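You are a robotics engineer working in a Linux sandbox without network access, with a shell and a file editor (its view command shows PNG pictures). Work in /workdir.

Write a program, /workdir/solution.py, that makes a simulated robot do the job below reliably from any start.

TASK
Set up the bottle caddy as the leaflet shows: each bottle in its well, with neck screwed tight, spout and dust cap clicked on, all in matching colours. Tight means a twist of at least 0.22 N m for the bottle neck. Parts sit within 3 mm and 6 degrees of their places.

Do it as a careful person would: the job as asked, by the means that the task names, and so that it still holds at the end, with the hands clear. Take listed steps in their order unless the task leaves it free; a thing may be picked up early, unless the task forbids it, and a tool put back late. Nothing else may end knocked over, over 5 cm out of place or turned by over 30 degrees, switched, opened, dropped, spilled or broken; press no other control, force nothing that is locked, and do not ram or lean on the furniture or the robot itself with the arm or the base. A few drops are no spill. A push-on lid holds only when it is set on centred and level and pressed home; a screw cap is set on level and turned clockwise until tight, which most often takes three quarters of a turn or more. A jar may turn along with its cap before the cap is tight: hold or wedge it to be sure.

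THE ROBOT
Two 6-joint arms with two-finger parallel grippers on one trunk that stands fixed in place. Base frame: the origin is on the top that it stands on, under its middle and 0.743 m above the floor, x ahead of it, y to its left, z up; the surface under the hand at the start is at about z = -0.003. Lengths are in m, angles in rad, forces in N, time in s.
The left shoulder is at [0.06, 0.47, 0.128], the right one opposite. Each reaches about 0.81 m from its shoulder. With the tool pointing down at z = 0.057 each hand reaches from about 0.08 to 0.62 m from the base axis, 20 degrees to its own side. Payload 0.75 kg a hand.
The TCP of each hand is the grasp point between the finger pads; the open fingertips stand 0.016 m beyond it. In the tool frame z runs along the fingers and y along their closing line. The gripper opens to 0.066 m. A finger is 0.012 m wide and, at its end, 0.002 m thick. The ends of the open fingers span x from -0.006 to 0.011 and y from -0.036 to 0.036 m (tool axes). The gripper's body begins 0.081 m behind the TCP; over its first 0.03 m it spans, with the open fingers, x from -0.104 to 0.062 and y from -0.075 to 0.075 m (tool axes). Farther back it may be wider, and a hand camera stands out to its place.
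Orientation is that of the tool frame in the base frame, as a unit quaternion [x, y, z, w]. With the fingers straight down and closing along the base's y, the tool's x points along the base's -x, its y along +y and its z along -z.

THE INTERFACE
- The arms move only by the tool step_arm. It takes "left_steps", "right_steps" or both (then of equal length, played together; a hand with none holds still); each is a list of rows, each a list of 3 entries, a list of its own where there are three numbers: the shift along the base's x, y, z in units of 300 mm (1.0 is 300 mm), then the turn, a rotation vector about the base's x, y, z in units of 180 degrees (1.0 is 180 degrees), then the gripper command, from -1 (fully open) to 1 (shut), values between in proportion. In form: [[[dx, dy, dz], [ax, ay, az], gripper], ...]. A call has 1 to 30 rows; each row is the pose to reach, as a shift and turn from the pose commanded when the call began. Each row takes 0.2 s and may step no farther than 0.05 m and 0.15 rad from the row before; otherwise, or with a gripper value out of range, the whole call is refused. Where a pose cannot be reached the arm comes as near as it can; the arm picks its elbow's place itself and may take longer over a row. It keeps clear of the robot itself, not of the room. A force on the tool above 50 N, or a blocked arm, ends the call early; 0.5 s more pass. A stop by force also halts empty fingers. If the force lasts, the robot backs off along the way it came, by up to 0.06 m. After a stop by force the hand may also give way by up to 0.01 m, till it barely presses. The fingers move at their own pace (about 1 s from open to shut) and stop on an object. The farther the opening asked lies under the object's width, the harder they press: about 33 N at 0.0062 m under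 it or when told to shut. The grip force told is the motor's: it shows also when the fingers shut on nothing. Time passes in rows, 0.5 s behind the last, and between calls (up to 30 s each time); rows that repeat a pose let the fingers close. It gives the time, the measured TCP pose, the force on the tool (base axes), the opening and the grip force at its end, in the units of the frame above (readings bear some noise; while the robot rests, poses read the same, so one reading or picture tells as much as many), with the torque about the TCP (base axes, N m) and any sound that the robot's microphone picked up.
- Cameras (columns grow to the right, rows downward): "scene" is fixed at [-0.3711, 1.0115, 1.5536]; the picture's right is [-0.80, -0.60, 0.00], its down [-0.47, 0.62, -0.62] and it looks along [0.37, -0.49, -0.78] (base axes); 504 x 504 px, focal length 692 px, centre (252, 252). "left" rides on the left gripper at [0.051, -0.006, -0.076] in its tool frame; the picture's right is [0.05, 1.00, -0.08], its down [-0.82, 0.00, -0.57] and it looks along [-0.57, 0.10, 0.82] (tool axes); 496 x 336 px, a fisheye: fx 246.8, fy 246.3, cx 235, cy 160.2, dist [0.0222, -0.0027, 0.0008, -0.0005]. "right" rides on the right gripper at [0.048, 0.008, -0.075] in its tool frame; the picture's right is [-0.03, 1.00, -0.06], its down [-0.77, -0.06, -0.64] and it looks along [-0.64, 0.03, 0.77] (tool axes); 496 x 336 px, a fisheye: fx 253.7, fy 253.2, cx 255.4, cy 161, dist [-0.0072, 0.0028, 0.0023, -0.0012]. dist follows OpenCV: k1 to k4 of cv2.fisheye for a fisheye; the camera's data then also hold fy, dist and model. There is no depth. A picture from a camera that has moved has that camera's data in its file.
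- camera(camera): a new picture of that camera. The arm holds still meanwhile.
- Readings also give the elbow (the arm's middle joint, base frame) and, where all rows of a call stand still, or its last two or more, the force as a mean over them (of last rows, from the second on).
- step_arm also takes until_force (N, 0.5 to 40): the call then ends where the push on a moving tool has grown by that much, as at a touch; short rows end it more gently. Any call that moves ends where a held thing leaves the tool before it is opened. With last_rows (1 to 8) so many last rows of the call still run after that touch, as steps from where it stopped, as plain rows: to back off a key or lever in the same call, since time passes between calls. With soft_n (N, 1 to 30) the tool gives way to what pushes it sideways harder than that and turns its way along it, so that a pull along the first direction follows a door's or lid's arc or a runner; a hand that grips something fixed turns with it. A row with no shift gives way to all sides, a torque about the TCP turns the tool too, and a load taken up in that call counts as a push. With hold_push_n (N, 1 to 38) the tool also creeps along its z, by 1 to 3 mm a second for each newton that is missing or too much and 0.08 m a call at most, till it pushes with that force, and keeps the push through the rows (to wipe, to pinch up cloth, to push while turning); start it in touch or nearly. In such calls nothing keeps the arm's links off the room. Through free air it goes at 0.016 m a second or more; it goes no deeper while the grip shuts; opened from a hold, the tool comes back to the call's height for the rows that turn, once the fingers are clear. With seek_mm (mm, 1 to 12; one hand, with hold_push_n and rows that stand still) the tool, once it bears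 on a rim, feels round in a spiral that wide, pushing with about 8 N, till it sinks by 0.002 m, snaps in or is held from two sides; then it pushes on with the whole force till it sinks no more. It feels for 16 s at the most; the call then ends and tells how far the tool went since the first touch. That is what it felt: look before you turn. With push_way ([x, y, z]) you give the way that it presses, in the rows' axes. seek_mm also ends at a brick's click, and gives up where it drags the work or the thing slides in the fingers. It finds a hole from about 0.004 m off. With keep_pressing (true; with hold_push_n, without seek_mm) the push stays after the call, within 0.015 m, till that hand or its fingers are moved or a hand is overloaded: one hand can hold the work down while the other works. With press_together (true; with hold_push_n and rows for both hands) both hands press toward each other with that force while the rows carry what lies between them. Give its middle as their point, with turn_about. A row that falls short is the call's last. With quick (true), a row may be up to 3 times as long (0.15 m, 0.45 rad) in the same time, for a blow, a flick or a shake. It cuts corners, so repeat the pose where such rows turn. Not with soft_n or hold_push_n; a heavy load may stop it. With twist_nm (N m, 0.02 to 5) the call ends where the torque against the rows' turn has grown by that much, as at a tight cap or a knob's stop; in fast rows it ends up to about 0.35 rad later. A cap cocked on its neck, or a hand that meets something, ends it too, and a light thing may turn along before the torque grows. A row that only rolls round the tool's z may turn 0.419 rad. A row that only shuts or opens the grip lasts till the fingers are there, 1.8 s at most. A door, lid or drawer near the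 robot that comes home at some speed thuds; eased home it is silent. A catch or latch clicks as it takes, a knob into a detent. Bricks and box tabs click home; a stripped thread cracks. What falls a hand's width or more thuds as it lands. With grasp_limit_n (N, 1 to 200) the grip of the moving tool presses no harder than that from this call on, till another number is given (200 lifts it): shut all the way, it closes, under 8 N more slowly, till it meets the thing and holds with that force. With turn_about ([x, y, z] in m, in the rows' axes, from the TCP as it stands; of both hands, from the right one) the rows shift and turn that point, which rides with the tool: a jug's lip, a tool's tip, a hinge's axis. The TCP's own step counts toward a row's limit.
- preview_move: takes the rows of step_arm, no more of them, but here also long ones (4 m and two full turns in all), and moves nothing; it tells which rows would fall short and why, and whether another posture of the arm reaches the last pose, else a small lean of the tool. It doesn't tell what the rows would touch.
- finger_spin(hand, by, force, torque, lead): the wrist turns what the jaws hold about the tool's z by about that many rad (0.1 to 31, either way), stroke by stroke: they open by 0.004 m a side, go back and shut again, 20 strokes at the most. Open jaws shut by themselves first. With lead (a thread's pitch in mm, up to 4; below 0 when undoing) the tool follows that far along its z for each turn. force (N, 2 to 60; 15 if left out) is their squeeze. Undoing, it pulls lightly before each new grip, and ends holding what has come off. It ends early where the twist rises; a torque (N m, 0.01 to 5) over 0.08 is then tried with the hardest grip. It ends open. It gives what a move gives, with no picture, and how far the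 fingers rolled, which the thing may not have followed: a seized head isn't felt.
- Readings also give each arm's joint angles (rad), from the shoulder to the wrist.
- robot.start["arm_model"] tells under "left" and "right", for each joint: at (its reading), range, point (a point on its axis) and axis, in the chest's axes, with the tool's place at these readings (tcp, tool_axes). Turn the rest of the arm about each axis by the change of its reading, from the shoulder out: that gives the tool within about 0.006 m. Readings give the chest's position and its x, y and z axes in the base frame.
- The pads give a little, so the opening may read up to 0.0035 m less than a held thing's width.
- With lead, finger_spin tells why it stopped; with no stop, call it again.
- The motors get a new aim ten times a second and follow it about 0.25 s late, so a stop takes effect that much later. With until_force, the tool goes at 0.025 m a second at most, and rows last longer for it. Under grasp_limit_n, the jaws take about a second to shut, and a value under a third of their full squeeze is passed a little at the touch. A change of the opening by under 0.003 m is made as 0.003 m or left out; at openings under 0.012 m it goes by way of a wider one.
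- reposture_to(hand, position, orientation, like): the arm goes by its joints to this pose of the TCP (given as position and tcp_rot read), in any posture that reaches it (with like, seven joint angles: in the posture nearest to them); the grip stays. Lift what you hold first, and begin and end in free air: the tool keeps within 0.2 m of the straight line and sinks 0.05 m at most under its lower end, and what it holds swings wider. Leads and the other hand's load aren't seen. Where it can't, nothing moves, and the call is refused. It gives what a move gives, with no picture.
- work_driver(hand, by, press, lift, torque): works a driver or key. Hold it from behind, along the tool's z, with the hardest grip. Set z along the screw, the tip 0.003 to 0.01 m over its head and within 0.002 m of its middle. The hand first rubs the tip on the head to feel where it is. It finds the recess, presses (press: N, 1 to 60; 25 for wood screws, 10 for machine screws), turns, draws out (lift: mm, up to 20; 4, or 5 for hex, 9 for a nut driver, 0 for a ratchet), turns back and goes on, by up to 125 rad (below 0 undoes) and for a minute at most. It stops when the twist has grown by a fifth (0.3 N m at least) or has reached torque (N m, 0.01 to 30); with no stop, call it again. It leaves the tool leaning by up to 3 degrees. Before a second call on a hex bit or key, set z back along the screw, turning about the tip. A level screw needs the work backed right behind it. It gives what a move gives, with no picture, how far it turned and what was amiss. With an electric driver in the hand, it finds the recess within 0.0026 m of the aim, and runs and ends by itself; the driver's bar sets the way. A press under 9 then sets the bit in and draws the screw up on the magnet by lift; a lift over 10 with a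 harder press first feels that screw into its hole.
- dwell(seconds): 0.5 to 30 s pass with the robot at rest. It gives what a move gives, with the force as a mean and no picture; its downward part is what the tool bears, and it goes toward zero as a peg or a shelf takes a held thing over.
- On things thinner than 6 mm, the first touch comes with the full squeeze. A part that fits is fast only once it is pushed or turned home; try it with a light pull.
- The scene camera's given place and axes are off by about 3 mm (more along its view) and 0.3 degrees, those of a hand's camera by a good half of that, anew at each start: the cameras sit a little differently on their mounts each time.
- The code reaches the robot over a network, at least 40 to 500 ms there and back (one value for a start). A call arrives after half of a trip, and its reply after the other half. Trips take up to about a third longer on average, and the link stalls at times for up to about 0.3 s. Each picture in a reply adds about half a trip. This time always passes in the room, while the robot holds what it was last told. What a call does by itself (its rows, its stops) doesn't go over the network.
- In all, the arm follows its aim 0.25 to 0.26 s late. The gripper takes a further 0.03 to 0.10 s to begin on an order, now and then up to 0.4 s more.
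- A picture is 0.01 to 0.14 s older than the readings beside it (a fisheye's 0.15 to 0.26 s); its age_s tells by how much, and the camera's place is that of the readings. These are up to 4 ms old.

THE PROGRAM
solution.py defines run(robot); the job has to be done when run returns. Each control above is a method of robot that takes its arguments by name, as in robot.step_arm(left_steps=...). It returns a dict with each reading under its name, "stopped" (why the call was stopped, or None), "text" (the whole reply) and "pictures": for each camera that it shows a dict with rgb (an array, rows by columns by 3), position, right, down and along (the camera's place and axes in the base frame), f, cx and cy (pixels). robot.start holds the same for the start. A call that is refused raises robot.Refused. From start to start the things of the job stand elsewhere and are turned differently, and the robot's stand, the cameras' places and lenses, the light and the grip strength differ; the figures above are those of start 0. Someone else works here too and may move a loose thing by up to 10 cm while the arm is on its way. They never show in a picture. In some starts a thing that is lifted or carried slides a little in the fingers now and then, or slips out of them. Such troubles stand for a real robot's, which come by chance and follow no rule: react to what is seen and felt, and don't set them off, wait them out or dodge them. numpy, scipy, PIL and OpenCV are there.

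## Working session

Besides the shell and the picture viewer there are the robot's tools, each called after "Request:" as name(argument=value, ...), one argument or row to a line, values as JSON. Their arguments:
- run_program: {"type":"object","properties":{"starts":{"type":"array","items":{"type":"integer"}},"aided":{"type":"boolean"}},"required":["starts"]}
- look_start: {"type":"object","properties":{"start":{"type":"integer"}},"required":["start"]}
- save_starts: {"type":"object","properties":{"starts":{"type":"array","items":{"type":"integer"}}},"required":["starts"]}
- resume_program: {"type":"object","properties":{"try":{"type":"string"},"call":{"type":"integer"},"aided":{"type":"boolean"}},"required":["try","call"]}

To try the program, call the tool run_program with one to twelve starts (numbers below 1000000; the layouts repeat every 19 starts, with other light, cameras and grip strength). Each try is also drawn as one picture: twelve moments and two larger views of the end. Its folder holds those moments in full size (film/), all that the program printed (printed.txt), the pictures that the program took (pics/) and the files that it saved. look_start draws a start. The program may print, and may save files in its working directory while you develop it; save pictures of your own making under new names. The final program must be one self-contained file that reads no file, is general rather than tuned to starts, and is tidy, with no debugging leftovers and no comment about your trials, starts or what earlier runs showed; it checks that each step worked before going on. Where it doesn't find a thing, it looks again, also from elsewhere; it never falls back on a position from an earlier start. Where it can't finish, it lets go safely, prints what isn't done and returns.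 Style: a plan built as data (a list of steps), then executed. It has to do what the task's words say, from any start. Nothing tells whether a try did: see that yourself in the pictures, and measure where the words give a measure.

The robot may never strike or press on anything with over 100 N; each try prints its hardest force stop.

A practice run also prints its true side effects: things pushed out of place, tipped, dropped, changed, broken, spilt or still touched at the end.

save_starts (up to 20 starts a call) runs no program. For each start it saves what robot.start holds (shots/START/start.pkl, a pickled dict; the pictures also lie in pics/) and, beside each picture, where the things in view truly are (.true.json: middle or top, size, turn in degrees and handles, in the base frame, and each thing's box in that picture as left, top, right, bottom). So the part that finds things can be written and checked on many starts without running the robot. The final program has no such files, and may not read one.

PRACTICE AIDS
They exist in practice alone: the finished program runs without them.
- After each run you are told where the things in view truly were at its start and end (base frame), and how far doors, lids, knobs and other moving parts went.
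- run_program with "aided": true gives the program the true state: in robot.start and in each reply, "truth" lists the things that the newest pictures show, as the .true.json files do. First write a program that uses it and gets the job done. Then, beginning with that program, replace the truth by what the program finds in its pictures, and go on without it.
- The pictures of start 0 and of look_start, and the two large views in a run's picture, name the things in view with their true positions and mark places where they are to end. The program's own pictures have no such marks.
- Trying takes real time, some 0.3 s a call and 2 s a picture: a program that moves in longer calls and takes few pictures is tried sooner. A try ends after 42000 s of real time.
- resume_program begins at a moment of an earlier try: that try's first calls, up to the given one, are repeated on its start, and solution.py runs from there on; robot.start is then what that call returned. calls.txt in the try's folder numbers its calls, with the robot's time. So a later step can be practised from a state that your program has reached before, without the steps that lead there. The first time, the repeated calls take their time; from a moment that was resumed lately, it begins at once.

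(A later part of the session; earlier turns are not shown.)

```bash
cd /workdir && cat src/57_room.py src/60_hands.py
```

```text
# ---------------------------------------------------------------- the room

CELL = 3 * MM
GRID = np.dstack(np.meshgrid(np.arange(-0.2, 0.85, CELL), np.arange(-0.75, 0.75, CELL), -5 * MM)).astype(np.float32)


def fixture(kind, pieces, place=np.eye(4), colour="beech"):
    return Thing(kind, colour, place, shape=Shape(pieces, step=15))


POLE = fixture("pole", lathe((-10, 57), (50, 57), (100, 32), (110, 20), (900, 20)))
ARM_BASE = block(160, 110, 0, 6, x=-48) + block(60, 55, 0, 80, x=-110) + lathe((0, 106), (24, 106), (24, 86), (100, 86), (175, 72))
ARM_GUARD = [[section(-10, 78, 26, 19), section(73, 87, 26, 19)]]  # the robot keeps its hands out of this round a base


def top_view(views):
    """The table's top, as the median of the pictures at each point of GRID."""
    points, layers = GRID.reshape(-1, 3), []
    for view in views:
        pixels = view.project(points).astype(np.float32).reshape(GRID.shape[:2] + (2,))
        seen = (cv2.remap(view.clear_mask(), pixels, None, cv2.INTER_NEAREST) > 0) & (length(GRID - view.eye) < 0.6)
        layers.append(np.where(seen[..., None], view.colours(pixels), np.inf).astype(np.float32))
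    layers = np.sort(layers, axis=0)
    middle = np.take_along_axis(layers, np.isfinite(layers).sum(0)[None] // 2, 0)[0]
    return np.where(np.isfinite(middle), middle, 0)


def find_oblong(picture, allowed, sizes, angles):
    """Pose and half sides of the rectangle whose four sides show best in the allowed part of the top view."""
    smooth = np.log(cv2.GaussianBlur(picture, (0, 0), 0.8) + 20)
    down, across = np.gradient(smooth, axis=(0, 1))
    best = (-1,)
    for angle in angles:
        axes = turn(Z, angle)[:2, :2].T
        contrast = [np.tanh(length(across * way[0] + down * way[1]) / 0.14) * allowed for way in axes]
        for half in sizes:
            score, span = allowed * 1.0, int(length(half) / CELL) + 2
            for k, side in itertools.product((0, 1), (-1, 1)):
                ends = (side * half[k] * axes[k] + np.outer([-0.9, 0.9], half[1 - k] * axes[1 - k])) / CELL + span
                line = cv2.line(np.zeros((2 * span + 1,) * 2, np.float32), *ends.round().astype(int).tolist(), 1)
                score *= cv2.filter2D(contrast[k].astype(np.float32), -1, line / line.sum()).clip(0.02) ** (k + 1)
            if score.max() > best[0]:
                best = score.max(), shift(GRID.reshape(-1, 3)[score.argmax()]) @ turn(Z, angle), half
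    return best[1:]


def paper_edge(place, views, sideways):
    """At which of these places along its foot the upright white sheet ends."""
    spots = carry(place, (np.outer(sideways, Y)[:, None] + np.outer(np.arange(10, 110, 5), Z * MM)).reshape(-1, 3))
    seen = np.array([view.sees(spots) & (length(view.eye - spots) < 0.5) for view in views])
    white = np.array([likeness(view.colours(view.project(spots)), "white") for view in views])
    share = np.divide(*[np.reshape(tally, (len(views), len(sideways), -1)).sum((0, 2)) for tally in (white * seen, seen + 1e-9)])
    return sideways[2 + np.argmax(share[:-4] - np.maximum.accumulate(share[::-1])[::-1][4:])]


def find_leaflet(points, views):
    """The leaflet is the leaning plane that holds most of the points seen."""
    points = points[(points[:, 2] > 0.01) & (length(points - [0.55, 0, 0.12]) < 0.45)]
    trios = np.random.default_rng(0).choice(points, (300, 3))
    normals = unit(np.cross(trios[:, 1] - trios[:, 0], trios[:, 2] - trios[:, 0]))
    on = (np.abs(normals @ points.T - dot(normals, trios[:, 0])[:, None]) < 2 * MM) & (np.abs(normals[:, :1]) > 0.5)
    points = points[on[on.sum(1).argmax()]]
    normal = np.linalg.eigh(np.cov(points.T))[1][:, 0]
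    across = unit(np.cross(Z, normal * np.sign(normal[0])))
    place = frame(np.cross(normal * np.sign(normal[0]), across), across, points.mean(0))
    low, high = np.percentile(carry(inverse(place), points), [0.5, 99.5], axis=0)
    foot = -(place[2, 3] + 5 * MM) / place[2, 2]
    right, left = [paper_edge(place @ shift(Z * foot), views, y + way * np.arange(-5, 45) * MM) for y, way in ((low[1], -1), (high[1], 1))]
    sheet = block(1, (left - right) / 2 / MM + 2, 0, (high[2] - foot) / MM + 18)
    note("leaflet", (low[1] - right) / MM, (left - high[1]) / MM, (left - right) / MM)
    return fixture("leaflet", sheet, place @ shift([MM, (left + right) / 2, foot]), "white")


def balance_white(arm, leaflet, views):
    spots = np.random.default_rng(0).uniform(-0.9, 0.9, (300, 3)) * [0, leaflet.shape.radius, leaflet.height / 2]
    spots = leaflet.world(spots + Z * leaflet.height / 2)
    paper = np.vstack([v.colours(v.project(spots))[v.sees(spots)] for v in views if v.arm is arm and leaflet.local(v.eye)[0] < -0.1])
    arm.balance = arm.balance / np.median(paper / (paper.mean(1, keepdims=True) + 1e-6), axis=0).astype(np.float32)


class Room:
    """The furniture and the parts, as the pictures show them."""

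    def __init__(self, arms, views):
        self.leaflet = find_leaflet(calibrate(arms, views), views)
        for arm in arms:
            balance_white(arm, self.leaflet, views)
        picture = top_view(views)
        self.caddy = self.find_caddy(picture, views, 14)
        self.find_furniture(picture, arms)
        self.parts = {key: Thing(*key, shift(0.3 * X), self.caddy.size) for key in PARTS}
        self.lost, self.fitted = list(self.parts.values()), []  # fitted are the parts on their seats
        self.racks, self.setbacks, self.blanks = [], Counter(), []  # blanks are where a part was looked for in vain
        self.find_lost(views)
        self.find_level()
        self.racks = [self.find_rack(kind, side, picture, views) for kind, side in (("peg rack", 1), ("socket rack", -1))]
        self.wells = self.read_labels(views)
        note(setattr(self, "picture", picture.clip(0, 255).astype("u1")), self.table.axis, self.wells)

    def find_caddy(self, picture, views, askew):
        middle = (np.abs(GRID[..., :2] - [0.29, 0]) < [0.16, 0.34]).all(-1)
        plate = breadth(SHAPES["caddy"].pieces[0, 0], np.array([X, Y]))
        place, half = find_oblong(picture, middle, np.outer(np.arange(0.9, 1.11, 0.025), plate), (np.arange(-askew, askew + 1, 2) - 90) * DEG)
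        caddy, score = fit(Thing("caddy", "walnut", place, half[0] / plate[0]), views, [self.leaflet],
                           [9, 9, 6, 0.1, 0.1, 3, 3], (8, 5, 3, 2, 1))
        note("caddy", caddy.pose[:3, 3], gap(caddy.pose, turn(Z, -np.pi / 2))[1] / DEG, caddy.size, score)
        if score < FOUND:
            raise Setback("the caddy is not in the pictures")
        return caddy

    def find_furniture(self, picture, arms):
        yaw = np.arctan2(self.caddy.pose[1, 1], self.caddy.pose[0, 1])
        place = find_oblong(picture, picture.any(2), [np.array([0.4, 0.6])], yaw + np.arange(-4, 4.1, 0.5) * DEG)[0]
        place[2, 3] = self.caddy.pose[2, 3]
        self.table = fixture("table", block(400, 600, -100, 0), place)
        stand = block(75, self.leaflet.shape.radius / MM, 0, 3, x=75)
        self.fixtures = [self.leaflet, fixture("stand", stand, frame(Z, self.leaflet.pose[:3, 1], self.leaflet.pose[:3, 3])),
                         fixture("wall", block(900, 100, 0, 900, y=-695), place), POLE,
                         fixture("counter", block(900, 100, 0, 225, y=705) + block(200, 100, 0, 380, x=-300, y=790), place),
                         fixture("shelf", block(100, 900, 0, 250, x=530), place)]
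        self.fixtures += [fixture("base", ARM_BASE, shift(arm.shoulder * [1, 1, 0])) for arm in arms]
        self.guards = [fixture("guard", ARM_GUARD, shift(arm.shoulder * [1, 1, 0])) for arm in arms]

    def find_part(self, part, views, tilts, count):
        """The best match for the part on the table, and its score."""
        found, best, others = None, 0.0, self.others(part)
        for tilt in tilts:
            base = resting(part, tilt, 0, self.on_table(0.3 * X))
            lying = 0 < tilt < 180
            yaws = np.arange(0, 360, 60) if lying else np.arange(0, 90, 30 if part.kind == "bottle" else 90)
            for move in sightings(base, views, others, count):
                if best > SURE:
                    break
                middle = move + base.world(Z * part.shape.pieces[part.shape.coloured][..., 2].mean())
                close, spread = nearest(views, middle, others, 7), [15, 15, 8, 3, 3, 40, 0] if lying else FLAT
                places = shift(self.on_table(middle)) @ turn(Z, yaws * DEG) @ shift(move - middle * [1, 1, 0] - Z * base.bottom) @ base.pose
                guess, _ = best_of(fit(part.at(place), close[:4], others, spread, (3 + part.reach / MM / 6, 5, 3)) for place in places)
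                guess, score = fit(guess, close, others, spread, (5, 3, 1))
                score *= colour_share(guess, close, others) * self.credit(guess.centre, others)
                note("      ", part, guess.centre, len(close), score)
                found, best = best_of([(found, best), (guess, score)])
        if found and part.kind == "cap" and open_end(found, nearest(views, found.centre, others, 7), others) < 0:
            found = flipped(found)
        return found, best

    def credit(self, point, others):
        """0 where no part can be, and under 1 where a close look has found nothing before."""
        on_top = self.table.shape.distance(self.table.local(self.on_table(point))[None])[0] < 0.015
        free = clearance(point[None], np.zeros(1), others) > 0
        return on_top * free * 0.75 ** sum(length(point - blank) < 0.02 for blank in self.blanks)

    def find_lost(self, views):
        """Looks for the lost parts: first for the plain cases, then at more places, then in any way of resting."""
        for least, count, rests in ((SURE, 3, 1), (0.45, 9, 1), (FOUND, 6, None)):
            for part in list(self.lost):
                found, score = self.find_part(part, views, RESTS[part.kind][:rests], count)
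                note("found", part, score, found and found.centre, found and found.axis)
                if score > least:
                    part.pose = found.pose
                    self.lost.remove(part)

    def confirm(self, guess, views, others):
        """A part as the views show it near this guess, and the score of that."""
        close = nearest(views, guess.centre, others, 5)
        found, score = fit(guess, close, others, [8, 8, 8, 6, 6, 15, 0], (10, 5, 2, 1))
        return found, score * colour_share(found, close, others)

    def relocate(self, part, views):
        """Finds the part where it was, on its seat or anywhere on the table, or else counts it as lost."""
        others = self.others(part)
        tries = [self.confirm(guess, views, others) for guess in (part, part.at(self.seat(part)))]
        if best_of(tries)[1] < SURE:
            tries.append(self.find_part(part, views, RESTS[part.kind], 3))
        found, score = best_of(tries)
        note("relocate", part, [round(float(s), 2) for _, s in tries], part.centre, found.centre, found.axis, [snap(found, v, others) for v in views[:3]])
        self.lost = [other for other in self.lost if other is not part]
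        if score > FOUND:
            part.pose = found.pose
        else:
            self.lost.append(part)
            self.blanks.append(part.centre)

    def move_caddy(self, place):
        for thing in [*self.fitted, self.caddy]:
            thing.pose = place @ inverse(self.caddy.pose) @ thing.pose

    def follow_caddy(self, views):
        """Keeps track of the caddy, which creeps as it is worked on."""
        found, score = fit(self.caddy, views, self.others(self.caddy), [3, 3, 0, 0, 0, 1.5, 0], (9, 5, 2, 1))
        note("    caddy", round(score, 2), ((found.centre - self.caddy.centre) / MM).round(1), gap(found.pose, turn(Z, -np.pi / 2))[1][2] / DEG)
        if score > FOUND:
            self.move_caddy(found.pose)

    def renew(self, views):
        """Finds the caddy and the loose parts anew."""
        guesses = [self.caddy]
        with suppress(Setback):
            guesses.append(self.caddy.at(self.find_caddy(top_view(views), views, 44).pose))
        self.move_caddy(best_of(fit(guess, views, self.others(self.caddy), FLAT) for guess in guesses)[0].pose)
        self.lost += [part for part in self.loose() if self.confirm(part, views, self.others(part))[1] < FOUND]
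        self.find_lost(views)

    def missing(self, view):
        """The loose parts that this view should show plainly, and doesn't."""
        near = [part for part in self.loose() if part is not view.load and length(part.centre - view.eye) < 0.25 + 4 * part.reach]
        return [part for part in near if view.sees(part.spheres()[:, :3], self.others(part)).all()
                and colour_share(part, [view], self.others(part)) < 0.4 and self.confirm(part, [view], self.others(part))[1] < 0.12]

    def find_level(self):
        """The table's top is where the caddy and the standing parts have their feet."""
        feet = np.array([t.pose[:3, 3] for t in [self.caddy, *self.parts.values()] if t.axis[2] > 0.9])
        plane = solve(lambda x: feet[:, :2] @ x[:2, None] + x[2] - feet[:, 2:], Z * feet[0], [0.01] * 3, [9 * MM, 2 * MM], MM)
        middle = self.table.centre[:2]
        self.table.pose = frame(np.append(-plane[:2], 1), self.table.pose[:3, 1], np.append(middle, middle @ plane[:2] + plane[2]))

    def find_rack(self, kind, side, picture, views):
        allowed = clearance(GRID[:, :, None] + Z * 9 * MM, np.zeros(1), self.others()) > 7 * MM
        allowed &= (GRID[..., 1] * side > 0) & (np.abs(self.table.local(GRID)[..., :2]) < [0.39, 0.59]).all(-1)
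        plate = breadth(SHAPES[kind].pieces[0, 0], np.array([X, Y])) * self.caddy.size
        places = [find_oblong(picture, allowed, [plate], angles)[0] for angles in np.arange(0, 180, 3).reshape(6, -1) * DEG]
        for _ in range(3):
            racks = [Thing(kind, "beech", pose(p[:3, :3], self.on_table(p[:3, 3])), self.caddy.size) for p in places]
            rack, score = best_of(fit(rack, nearest(views, rack.centre, [], 7), self.others(), FLAT, (9, 5, 2)) for rack in racks)
            note(kind, score, rack.centre)
            places = nudged(rack.pose, np.vstack([np.zeros(6), np.kron([[1], [-1]], np.diag([0.012, 0.01, 0, 0, 0, 0.1])[[0, 1, 5]])]))
        return rack

    def read_labels(self, views):
        """Where along the caddy each colour's well is, by the labels on their fronts."""
        front = np.array([[x, -34.6, z] for x in np.arange(-24, 25, 3) for z in (21, 25, 29, 33)])
        match = np.zeros((4, 4))
        for view, k in itertools.product(views, range(4)):
            spots = self.caddy.world((front + X * WELLS[k]) * MM)
            seen = view.sees(spots, self.others(self.caddy)) & (unit(spots - view.eye) @ self.caddy.pose[:3, 1] > 0.2)
            match[k] += [likeness(view.colours(view.project(spots)), colour) @ seen for colour in COLOURS]
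        note(match.round())
        return {COLOURS[c]: WELLS[k] for k, c in zip(*linear_sum_assignment(-match))}

    def on_table(self, points):
        return self.table.world(self.table.local(points) * [1, 1, 0])

    def seat(self, part):
        """The pose in which the part is to end."""
        place = [self.wells.get(part.colour, RING), BEHIND_LABEL, WELL_FLOOR + SEATS[part.kind].height]
        return self.caddy.pose @ shift(np.multiply(place, MM * self.caddy.size))

    def base(self, part):
        """What the part goes onto, as one thing, and all else that may hide it."""
        if part.kind not in BASES:
            return self.caddy.at(self.caddy.pose), self.others(self.caddy)
        below = [other for other in self.fitted if other.colour == part.colour and other is not part]
        place = self.seat(self.parts["bottle", part.colour])
        return Thing("bottle", part.colour, place, part.size, BASES[part.kind]), self.others(*below)

    def count_fitted(self, part, on_seat):
        self.fitted = [other for other in self.fitted if other is not part] + [part] * on_seat

    def loose(self):
        return [part for part in self.parts.values() if part not in self.fitted + self.lost]

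    def obstacles(self, part):
        return [self.table, *self.guards, *self.others(part)]

    def others(self, *left_out):
        """All that is known to stand on the table or round it, but for these things."""
        return [t for t in [self.caddy, *self.fixtures, *self.racks, *self.parts.values()] if t not in [*left_out, *self.lost]]
# ---------------------------------------------------------------- moving and looking

# Hand poses for the left arm, mirrored for the right one: x, y, z, yaw and pitch in degrees.
HOME = (0.36, 0.40, 0.28, 0, 0)
SURVEY = [(0.43, 0.27, 0.31, 70, 40), (0.38, 0.26, 0.31, 85, 20), (0.33, 0.38, 0.28, 110, -20), (0.12, 0.07, 0.29, 0, 10),
          (0.15, 0.11, 0.30, 0, -20), (0.18, 0.08, 0.24, 10, -20), (0.48, 0.15, 0.25, 0, -20), (0.14, 0.19, 0.28, -150, 40),
          (0.23, 0.15, 0.32, -150, 40), (0.48, 0.08, 0.28, -170, 40), (0.48, 0.18, 0.27, -140, 40),
          (0.48, 0.32, 0.29, -180, 40), (0.45, 0.46, 0.31, -90, 30), (0.43, 0.10, 0.24, -70, -30), (0.39, 0.36, 0.26, -40, -10)]

# The space in which a loose part may stand, and what the arms keep out of till they have seen the room.
CLUTTER = fixture("clutter", block(900, 900, -100, 120))
UNSEEN = [CLUTTER, fixture("wall", block(900, 100, 0, 900, y=-650)), fixture("counter", block(900, 200, 0, 225, y=760)),
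          fixture("leaflet", block(10, 330, 0, 340), shift([0.43, 0.03, 0]) @ turn(Y, 30 * DEG)), POLE]


def stance(arm, x, y, z, yaw, pitch):
    return shift([x, y * arm.sign, z]) @ turn(Z, yaw * arm.sign * DEG) @ turn(Y, np.pi + pitch * DEG)


class Hands:
    """Both arms, and the model of the room that they move in. One arm works while the other waits at HOME."""

    def __init__(self, robot):
        self.link = Link(robot)
        self.arms = [Arm(self.link, "left"), Arm(self.link, "right")]
        self.room, self.busy = None, self.arms[1]
        for arm in self.arms:
            arm.start_anew()

    def space(self, arm, *more):
        """A function that tells how much room the arm and its load have at any joint angles."""
        things = [*self.room.obstacles(arm.load), *more] if self.room else UNSEEN
        loads = [arm.load.at(arm.hold).spheres()] if arm.load else []
        return lambda q: clearance(*arm.bulk(q, max(arm.width, arm.opening), *loads), things)

    def aloft(self, arm, q):
        """Joint angles near these at which the arm is above all loose parts."""
        lifts, swings = np.meshgrid(np.arange(0, 0.26, 0.02), np.arange(0, 0.8, 0.05))
        tries = arm.joints_for(arm.within_reach(shift(lifts[..., None] * Z) @ arm.tool(q))) - swings[..., None] * np.eye(6)[1]
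        cost = lifts + 0.6 * swings + 9 * (0.02 - self.space(arm, CLUTTER)(tries)).clip(0) + 9 * (arm.leeway(tries) < 0)
        return tries.reshape(-1, 6)[cost.argmin()]

    def travel(self, arm, tool):
        """Takes the arm up, and over the loose parts to above a pose."""
        goal = arm.joints_for(arm.within_reach(tool))
        if self.busy is not arm:
            self.travel(self.busy, stance(self.busy, *HOME))
            self.busy = arm
        start = self.aloft(arm, arm.meant)
        arm.glide([*arm.route(arm.meant, start, self.space(arm)),
                   *arm.route(start, self.aloft(arm, goal), self.space(arm, CLUTTER))])

    def reach(self, arm, tool):
        arm.glide(arm.route(arm.meant, arm.joints_for(arm.within_reach(tool)), self.space(arm)))

    def look(self, arm):
        view = View(arm, self.link("camera", camera=arm.side)["pictures"][arm.side])
        if arm.load:
            arm.load.pose = view.tool @ arm.hold
        return view

    def survey(self):
        """Looks over the whole table, and makes or renews the model of it."""
        views = []
        for arm, place in itertools.product(self.arms, SURVEY + [HOME]):
            arm.opening = arm.opening if arm.load else FULL_OPENING
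            self.travel(arm, stance(arm, *place))
            views.append(self.look(arm))
        note(setattr(self, "overview", views))
        if self.room:
            self.room.renew(views)
        else:
            self.room = Room(self.arms, views)

    def look_round(self, point, others):
        """Views of a point from up to three sides."""
        sides = turn(Z, np.arange(0, 360, 20) * DEG)[:, None] @ turn(Y, np.array([160, 180, 200, 225]) * DEG)
        tools, options, views = shift(point) @ sides.reshape(-1, 4, 4) @ shift([0.035, 0, -0.18]), [], []
        for arm in (arm for arm in self.arms if not arm.load):
            arm.opening, q = FULL_OPENING, arm.joints_for(tools)
            for tool in tools[(arm.leeway(q) > 0.03) & (self.space(arm, CLUTTER)(q) > 0.02)]:
                eye = carry(tool, arm.mount[:3, 3])
                hidden = any(thing.entry(eye, unit(point - eye)[None]).min() < length(point - eye) - 0.02 for thing in others)
                options.append((arm, tool, eye, hidden))

        def worth(arm, _, eye, hidden):
            return min([0.14] + [length(eye - view.eye) for view in views]) - 0.03 * (arm is not self.busy) - hidden

        for _ in range(min(3, len(options))):
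            arm, tool, *_ = max(options, key=lambda option: worth(*option))
            self.travel(arm, tool)
            views.append(self.look(arm))
        return views

    def locate(self, part):
        """Looks for the part round where it was last known to be. Returns the views."""
        over_caddy = self.room.caddy.entry(part.centre, -Z[None]).min() < np.inf
        point = np.append(part.centre[:2], min(part.centre[2], self.room.seat(part)[2, 3] if over_caddy else 0.03))
        views = self.look_round(point, self.room.others(part))
        self.room.relocate(part, views)
        return views

    def come_over(self, arm, tool):
        """Takes the arm to above a pose, and makes sure from there that nothing has been moved."""
        self.travel(arm, tool)
        for part in self.room.missing(self.look(arm)):
            before = part.centre
            self.locate(part)
            if part in self.room.lost or length(part.centre - before) > 8 * MM:
                raise (Setback if part in self.room.lost else Surprise)(f"the {part} has been moved")
            self.travel(arm, tool)
```

```bash
cd /workdir && cat src/65_grips.py src/70_handling.py
```

```text
# ---------------------------------------------------------------- choosing grips

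# How the fingers meet a part: the height on its axis, where that point lies along the tool's x and z, the part's width
# there and the opening (all mm); the squeeze in N; and how unsuited some leans of the tool are at the part's seat.
# A lean is the angle between tool and part in degrees, above 0 where the camera is on the side of the part's top.
Grip = namedtuple("Grip", "height x z width opening squeeze leans")
ANY_LEAN, STEEP = {-90: 14, -45: 4, 0: 0, 45: 0.5, 60: 2, 90: 11}, {-45: 30, -15: 2, 0: 0, 15: 2, 30: 7, 60: 30}
CARRYING = {"bottle": Grip(70, 3, 6, 47.7, 64, 200, {-90: 9, -45: 2.5, 0: 0, 45: 2.5, 90: 9}),
            "neck": Grip(9, 2, 10, 47.3, 66, 15, {-90: 20, -45: 3, -5: 0, 5: 1, 20: 30, 50: 30, 65: 12, 90: 20}),
            "spout": Grip(17.5, 3, 8, 23.6, 37, 15, ANY_LEAN),
            "cap": Grip(20, 3, 11.5, 15.3, 29, 2.2, {-90: 16, -45: 6, 0: 2, 15: 1.5, 25: 4, 37: 3, 45: 0, 53: 0, 68: 3, 90: 12}),
            "jigger": Grip(84, 3, 6, 41, 56, 15, {-90: 20, -45: 4, -10: 0, 5: 1, 30: 6, 90: 20})}
FASTENING = {"neck": Grip(11, 1, 10, 47.3, 66, 27, {-30: 30, 0: 0, 30: 30}),
             "spout": Grip(30, 3, 13, 9.8, 22, 10, STEEP),  # round the tube, with the fingertips over the collar
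             "cap": Grip(39, 3, 16, 0, 13, 10, STEEP)}  # shut, just over its top
LEANS = np.arange(-135, 136, 7.5)
Choice = namedtuple("Choice", "cost arm place tool opening")  # tool is given in the frame of the part at its place
RELAY_COST, TOO_AWKWARD = 5.0, 40.0


def holds_on(arm):
    return arm.load and arm.width > 0.55 * CARRYING[arm.load.kind].width * MM


def levelled(part):
    """A round part's pose, turned about its axis so that its y axis is level."""
    if part.kind == "bottle" or abs(part.axis[2]) > 0.98:
        return part.pose
    return frame(part.axis, np.cross(Z, part.axis), part.pose[:3, 3])


def awkwardness(arm, tools, opening, things, rise):
    """How near the arm comes to its limits and to things at each tool pose, behind it and above it."""
    cost = np.full(tools.shape[:-2], np.inf)
    able = (tools[..., 2, 2] < 0.05) & (np.abs(tools[..., 2, 1]) < 0.3)
    able[able] = arm.leeway(arm.joints_for(tools[able])) > 0
    tools = tools[able]
    ways = np.stack([tools, tools @ shift(-Z * rise / 2), tools @ shift(-Z * rise),
                     shift(Z * rise / 2) @ tools, shift(Z * rise) @ tools], 1)
    q = arm.joints_for(arm.within_reach(ways))
    short = length((arm.within_reach(ways) - ways)[..., :3, 3]) @ [1 / MM, 0.1 / MM, 0.03 / MM, 0.1 / MM, 0.03 / MM]
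    gaps = clearances(*arm.bulk(q, opening), things).min(1)
    gaps += [5 * MM * (thing.kind in ("table", "stand", "peg rack", "socket rack")) for thing in things]
    cost[able] = (np.exp((0.08 - arm.leeway(q).min(1)).clip(None, 1) / 0.06) + np.exp((5 * MM - gaps) / (3.5 * MM)).sum(-1)
                  + short ** 2 + 6 * np.ptp(q, axis=1).max(-1) ** 2 + (tools[:, 2, 1] / 0.08) ** 2 + 0.1 * q[:, 0, 3] ** 2
                  + 6 * (0.75 - q[:, 0, 2]).clip(0))
    for shunned in arm.shunned:
        cost[able] += 7 * np.exp(-np.square((tools - shunned) * [2, 2, 2, 10]).sum((1, 2)))
    return cost


class Approach:
    """The ways for a hand to meet a part."""

    def __init__(self, room, arms, part, grip):
        self.room, self.arms, self.part, self.grip = room, arms, part, grip
        self.things, self.opening = room.obstacles(part), grip.opening * MM
        self.spins = turn(Z, np.arange(0, 360, 90 if part.kind == "bottle" else 15) * DEG)
        self.holds = shift(np.array([grip.x, 0, grip.z]) * MM) @ turn(Y, np.pi - LEANS * DEG) @ shift(-Z * grip.height * MM * part.size)

    def costs(self, arm, places, holds, rise=0.06):
        """The cost of each place of the part, hold (its pose in the tool frame) and turn about its axis."""
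        tools = np.asarray(places)[:, None, None] @ self.spins @ inverse(holds)[:, None]
        return awkwardness(arm, tools, self.opening, self.things, rise)

    def fitting(self, arm, holds, rise=None):
        leans = np.arctan2(holds[:, 0, 2], -holds[:, 2, 2]) / DEG
        unsuited = np.interp(leans, *zip(*self.grip.leans.items()))
        return self.costs(arm, [self.room.seat(self.part)], holds, rise or (SEATS[self.part.kind].depth + 15) * MM) + unsuited[:, None]

    def best(self, arm, places, holds, costs):
        place, hold, spin = np.unravel_index(costs.argmin(), costs.shape)
        return Choice(costs.min(), arm, places[place], self.spins[spin] @ inverse(holds[hold]), self.opening)

    def cheapest(self, choices):
        choice = min(choices, key=lambda choice: choice.cost)
        note("    choice", self.part, [round(float(c.cost), 1) for c in choices], choice.arm.side, round(np.arctan2(choice.tool[2, 0], -choice.tool[2, 2]) / DEG))
        if choice.cost > TOO_AWKWARD * (1 + self.room.setbacks[self.part] / 2):
            raise Setback(f"there is no room to handle the {self.part}")
        return choice

    def pressing(self):
        seat = [self.room.seat(self.part)]
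        return self.cheapest([self.best(arm, seat, self.holds, self.fitting(arm, self.holds, 0.035)) for arm in self.arms])

    def turning(self):
        """Where a hand is to begin its clockwise strokes, and through what angle they can go."""
        seat, found = [self.room.seat(self.part)], []
        for arm in self.arms:
            costs = self.fitting(arm, self.holds, 0.005)
            roll = arm.joints_for(seat[0] @ self.spins @ inverse(self.holds)[:, None])[..., 5]
            worst = np.maximum(costs, self.fitting(arm, self.holds, 0.05))
            for steps in range(1, 16):
                worst = np.maximum(worst, np.where(np.roll(roll, steps, -1) > roll, np.roll(costs, steps, -1), np.inf))
                found.append((self.best(arm, seat, self.holds, worst + 50 / steps), steps * 15 * DEG))
        choice, arc = min(found, key=lambda pair: pair[0].cost)
        return self.cheapest([choice]), arc


class Transfer(Approach):
    """The ways to get a part to its seat: in one grip, or setting it down on the table and taking it anew."""

    def __init__(self, room, arms, part):
        super().__init__(room, arms, part, CARRYING[part.kind])

    @cached_property
    def spots(self):
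        """The most open spots on the table."""
        spots, grid = [], self.room.on_table(np.mgrid[0.05:0.55:0.02, -0.5:0.5:0.02, 0:1].reshape(3, -1).T)
        free = clearance(grid[:, None] + np.outer([0.01, 0.1], Z), np.zeros(2), self.things[1:], 0.09) - self.part.reach / 2
        for _ in range(14):
            spots.append(grid[(free - 0.06 * np.abs(grid[:, 1])).argmax()])
            free[length(grid - spots[-1]) < 0.08] = -1
        return spots

    def places(self, tilt):
        yaws = range(0, 360, 30) if tilt else range(0, 90, 30 if self.part.kind == "bottle" else 90)
        return [resting(self.part, tilt, yaw * DEG, spot).pose for spot in self.spots for yaw in yaws]

    @cached_property
    def relays(self):
        """Places where the part can rest, with the cost of going on from each."""
        places = self.places(90 if self.part.axis[2] < -0.7 else RESTS[self.part.kind][0])
        handling = np.array([self.costs(arm, places, self.holds).min(-1) for arm in self.arms])
        onward = (handling + [self.fitting(arm, self.holds).min(-1) for arm in self.arms]).min((0, 2))
        again = (handling + (handling + onward[:, None]).min(1, keepdims=True)).min((0, 2)) + RELAY_COST
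        return places, np.minimum(onward, again) + RELAY_COST

    def relaying(self, arm, holds):
        return self.costs(arm, self.relays[0], holds) + self.relays[1][:, None, None]

    def takings(self, way):
        """Each arm's best way to take the part, if it is then to go on in this way."""
        here = [levelled(self.part)]
        return [self.best(arm, here, self.holds, self.costs(arm, here, self.holds) + way(arm, self.holds).min((0, 2))[:, None])
                for arm in self.arms]

    def taking(self):
        choices = self.takings(self.fitting)
        if min(choice.cost for choice in choices) > 1.6 * RELAY_COST:
            choices += self.takings(self.relaying)
        return self.cheapest(choices)

    def setting_down(self, arm, *choices):
        """Where the arm is to set the part down: where it rests well or, failing that, as it hangs in the hand."""
        hold, places = arm.hold[None], self.places(np.arccos(-arm.hold[2, 2].clip(-1, 1)) / DEG)
        choices += (self.best(arm, self.relays[0], hold, self.relaying(arm, hold)),
                    self.best(arm, self.relays[0], hold, self.costs(arm, self.relays[0], hold) + 0.6 * TOO_AWKWARD),
                    self.best(arm, places, hold, self.costs(arm, places, hold) / 10 + 0.9 * TOO_AWKWARD))
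        return self.cheapest(choices)

    def leaving(self, arm):
        """Where the arm is to put the part as it now holds it."""
        choice = self.best(arm, [self.room.seat(self.part)], arm.hold[None], self.fitting(arm, arm.hold[None]))
        return choice if choice.cost < 1.6 * RELAY_COST else self.setting_down(arm, choice)
# ---------------------------------------------------------------- taking and leaving parts

def same_turn(thing, found):
    """The pose found, but a round thing keeps its turn about its axis."""
    return found.pose if thing.kind in ("bottle", "caddy") else frame(found.axis, thing.pose[:3, 1], found.pose[:3, 3])


def check_lean(choice):
    """Makes sure that the part has not swung in the fingers since the choice was made."""
    if choice.arm.hold[:3, 2] @ choice.tool[2, :3] < np.cos(15 * DEG):
        raise Setback(f"the {choice.arm.load} has swung in the fingers")


class Handling(Hands):
    """Takes, carries and sets down parts."""

    def refit(self, thing, views, others, spread, reaches=(4, 2, 1), axes=np.eye(3)):
        """The thing's pose as these views show it."""
        found, score = fit(thing, views, others, spread, reaches, axes)
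        note("    refit", thing, len(views), round(score, 2), ((found.centre - thing.centre) @ axes / MM).round(1), (gap(found.pose, thing.pose)[1] @ axes / DEG).round(1), snap(found, views[-1], others))
        if score < FOUND / 2:
            raise Setback(f"the {thing} is not where it should be")
        return same_turn(thing, found)

    def close_in(self, part, choice):
        """Brings the open fingers round the part, correcting the way by pictures."""
        arm, views = choice.arm, []
        arm.opening = FULL_OPENING
        self.come_over(arm, part.pose @ choice.tool @ shift(-Z * 0.06))
        arm.opening = choice.opening
        self.reach(arm, part.pose @ choice.tool @ shift(-Z * 0.06))
        others, spread = self.room.others(part), STANDING if abs(part.axis[2]) > 0.998 else LYING
        for back, reaches in ((0.022, (9, 5, 2, 1)), (0.0, (4, 2, 1))):
            views.append(self.look(arm))
            part.pose = self.refit(part, views, others, spread, reaches)
            note("      open end", part.kind == "cap" and open_end(part, views, others))
            if part.kind == "cap" and not back and part not in self.room.fitted and open_end(part, views, others) < 0:
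                part.pose = flipped(part).pose
                raise Surprise(f"the {part} lies the other way round")
            arm.settle(shift(Z * 4 * MM) @ part.pose @ choice.tool @ shift(-Z * back))
        part.pose = self.refit(part, [views[-1], self.look(arm)], others, spread)
        if length(gap(part.pose @ choice.tool, arm.pose)[0][:2]) > 2 * MM:
            arm.settle(shift(Z * 4 * MM) @ part.pose @ choice.tool)
        arm.lower(part.pose @ choice.tool)
        if length(gap(part.pose @ choice.tool, arm.pose)[0] * [1, 1, 0.9]) > 6 * MM:
            raise Setback(f"the fingers did not get round the {part}")

    def take(self, part, choice):
        arm, part.pose = choice.arm, choice.place
        tips = carry(part.pose @ choice.tool, hand_bulk(choice.opening)[:, :3])
        lift = max(0, 3.8 * MM - tips[:, 2].min() + part.bottom)
        choice = choice._replace(tool=shift(lift * part.pose[2, :3]) @ choice.tool)
        self.close_in(part, choice)
        arm.grip(0.0, grasp_limit_n=CARRYING[part.kind].squeeze)
        axis, foot = (inverse(arm.pose) @ part.pose)[:3, 2:].T * [1, 0, 1]  # the pads centre the part and turn it their way
        arm.load, arm.hold, arm.match = part, frame(axis, Y, foot), SURE
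        note("    took", part, arm.width / MM, CARRYING[part.kind].width * part.size, arm.read("grasp_force"), lift / MM, arm.read("force"))
        arm.line(shift(Z * 0.05) @ arm.tool(arm.meant))
        self.check_hold(arm)

    def check_hold(self, arm, *others):
        """Measures how the part sits in the hand. Returns the view."""
        part, view = arm.load, self.look(arm)
        if not holds_on(arm):
            raise Setback(f"the {part} is not in the hand")
        found, score = find_held(part, view, others, arm.match)
        note("    hold", part, round(score, 2), ((found.centre - part.centre) @ view.tool[:3, :3] / MM).round(1), (gap(found.pose, part.pose)[1] @ view.tool[:3, :3] / DEG).round(1), snap(found, view, others))
        if score > FOUND / 2:
            part.pose, arm.match = same_turn(part, found), max(score, 0.9 * arm.match)
        view.hold = arm.hold = inverse(view.tool) @ part.pose
        return view

    def let_go(self, arm, opening, part=None):
        """Opens the fingers and draws them back; first sideways, off the part, if that has gone along with one of them."""
        if arm.load:
            arm.load.pose, arm.load = arm.pose @ arm.hold, None
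        arm.grip(opening)
        tool = arm.tool(arm.meant)
        if part:
            found, score = fit(part, [self.look(arm)], self.room.others(part), [2, 9, 2, 4, 2, 2, 0], (10, 5, 2, 1), tool[:3, :3])
            aside = carry(inverse(arm.pose), found.centre)[1]
            note("    released", score, aside / MM)
            if score > FOUND and abs(aside) > 4.5 * MM:
                arm.line(tool @ shift(Y * 0.75 * aside), 0.2, free=False)
        arm.line(tool @ shift(-Z * 0.04))

    def put_down(self, choice):
        arm, part = choice.arm, choice.arm.load
        place = choice.place @ choice.tool @ arm.hold
        self.come_over(arm, shift(Z * 0.03) @ place @ inverse(arm.hold))
        self.reach(arm, shift(Z * 0.03) @ place @ inverse(arm.hold))
        self.check_hold(arm)
        check_lean(choice)
        arm.line(shift(Z * 0.007) @ place @ inverse(arm.hold))
        arm.lower(shift(-Z * 0.003) @ place @ inverse(arm.hold))
        self.let_go(arm, choice.opening, part)
        part.pose = self.refit(part, [self.look(arm)], self.room.others(part), LYING, (6, 3, 1))

    def fetch(self, part):
        """Gets the part into a hand that can take it to its seat. Returns how."""
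        for _ in range(4):
            transfer = Transfer(self.room, self.arms, part)
            if self.busy.load is not part:
                self.take(part, transfer.taking())
            choice = transfer.leaving(self.busy)
            if np.allclose(choice.place, self.room.seat(part)):
                return choice
            self.put_down(choice)
        raise Setback(f"no hand got the {part} in a fitting grip")

    def enter(self, choice, place, aside):
        """Lines the held part up over what takes it, and lowers it. Returns whether it is seen to go in."""
        arm, part = choice.arm, choice.arm.load
        base, others = self.room.base(part)
        offset, depth, loose = inverse(base.pose) @ place, SEATS[part.kind].depth * MM * part.size, SEATS[part.kind].loose * MM
        for height, reaches in ((0.016, (9, 5, 2, 1)), (0.008, (4, 2, 1)), (0.004, (3, 1.5, 1))):
            base.pose = self.refit(base, [self.check_hold(arm, base)], others, IN_CADDY, reaches)
            check_lean(choice)
            seat = shift(aside) @ base.pose @ offset
            arm.settle(shift(Z * (depth + height)) @ seat @ inverse(arm.hold), arm.hold[:3, 3])
        hold = arm.hold
        self.link.clicked.discard(part)
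        for height in np.linspace(depth, loose - 3 * MM, 2 + int(depth / 0.014))[1:]:
            arm.lower(shift(Z * height) @ seat @ inverse(hold))
            if self.link.snapped:
                break
            self.check_hold(arm, base)
            miss, rest = gap(part.pose, seat)[0], max(height, loose)
            note("    in", height / MM, (miss / MM).round(1), np.arccos(part.axis[2].clip(-1, 1)) / DEG, truly(self, part))
            if not (height - 5 * MM < miss[2] < rest + min(0.62 * (depth - rest), 9 * MM) and length(miss[:2]) < 6 * MM):
                arm.line(shift(Z * (depth + 0.025)) @ seat @ inverse(hold))
                return False
        return True
```

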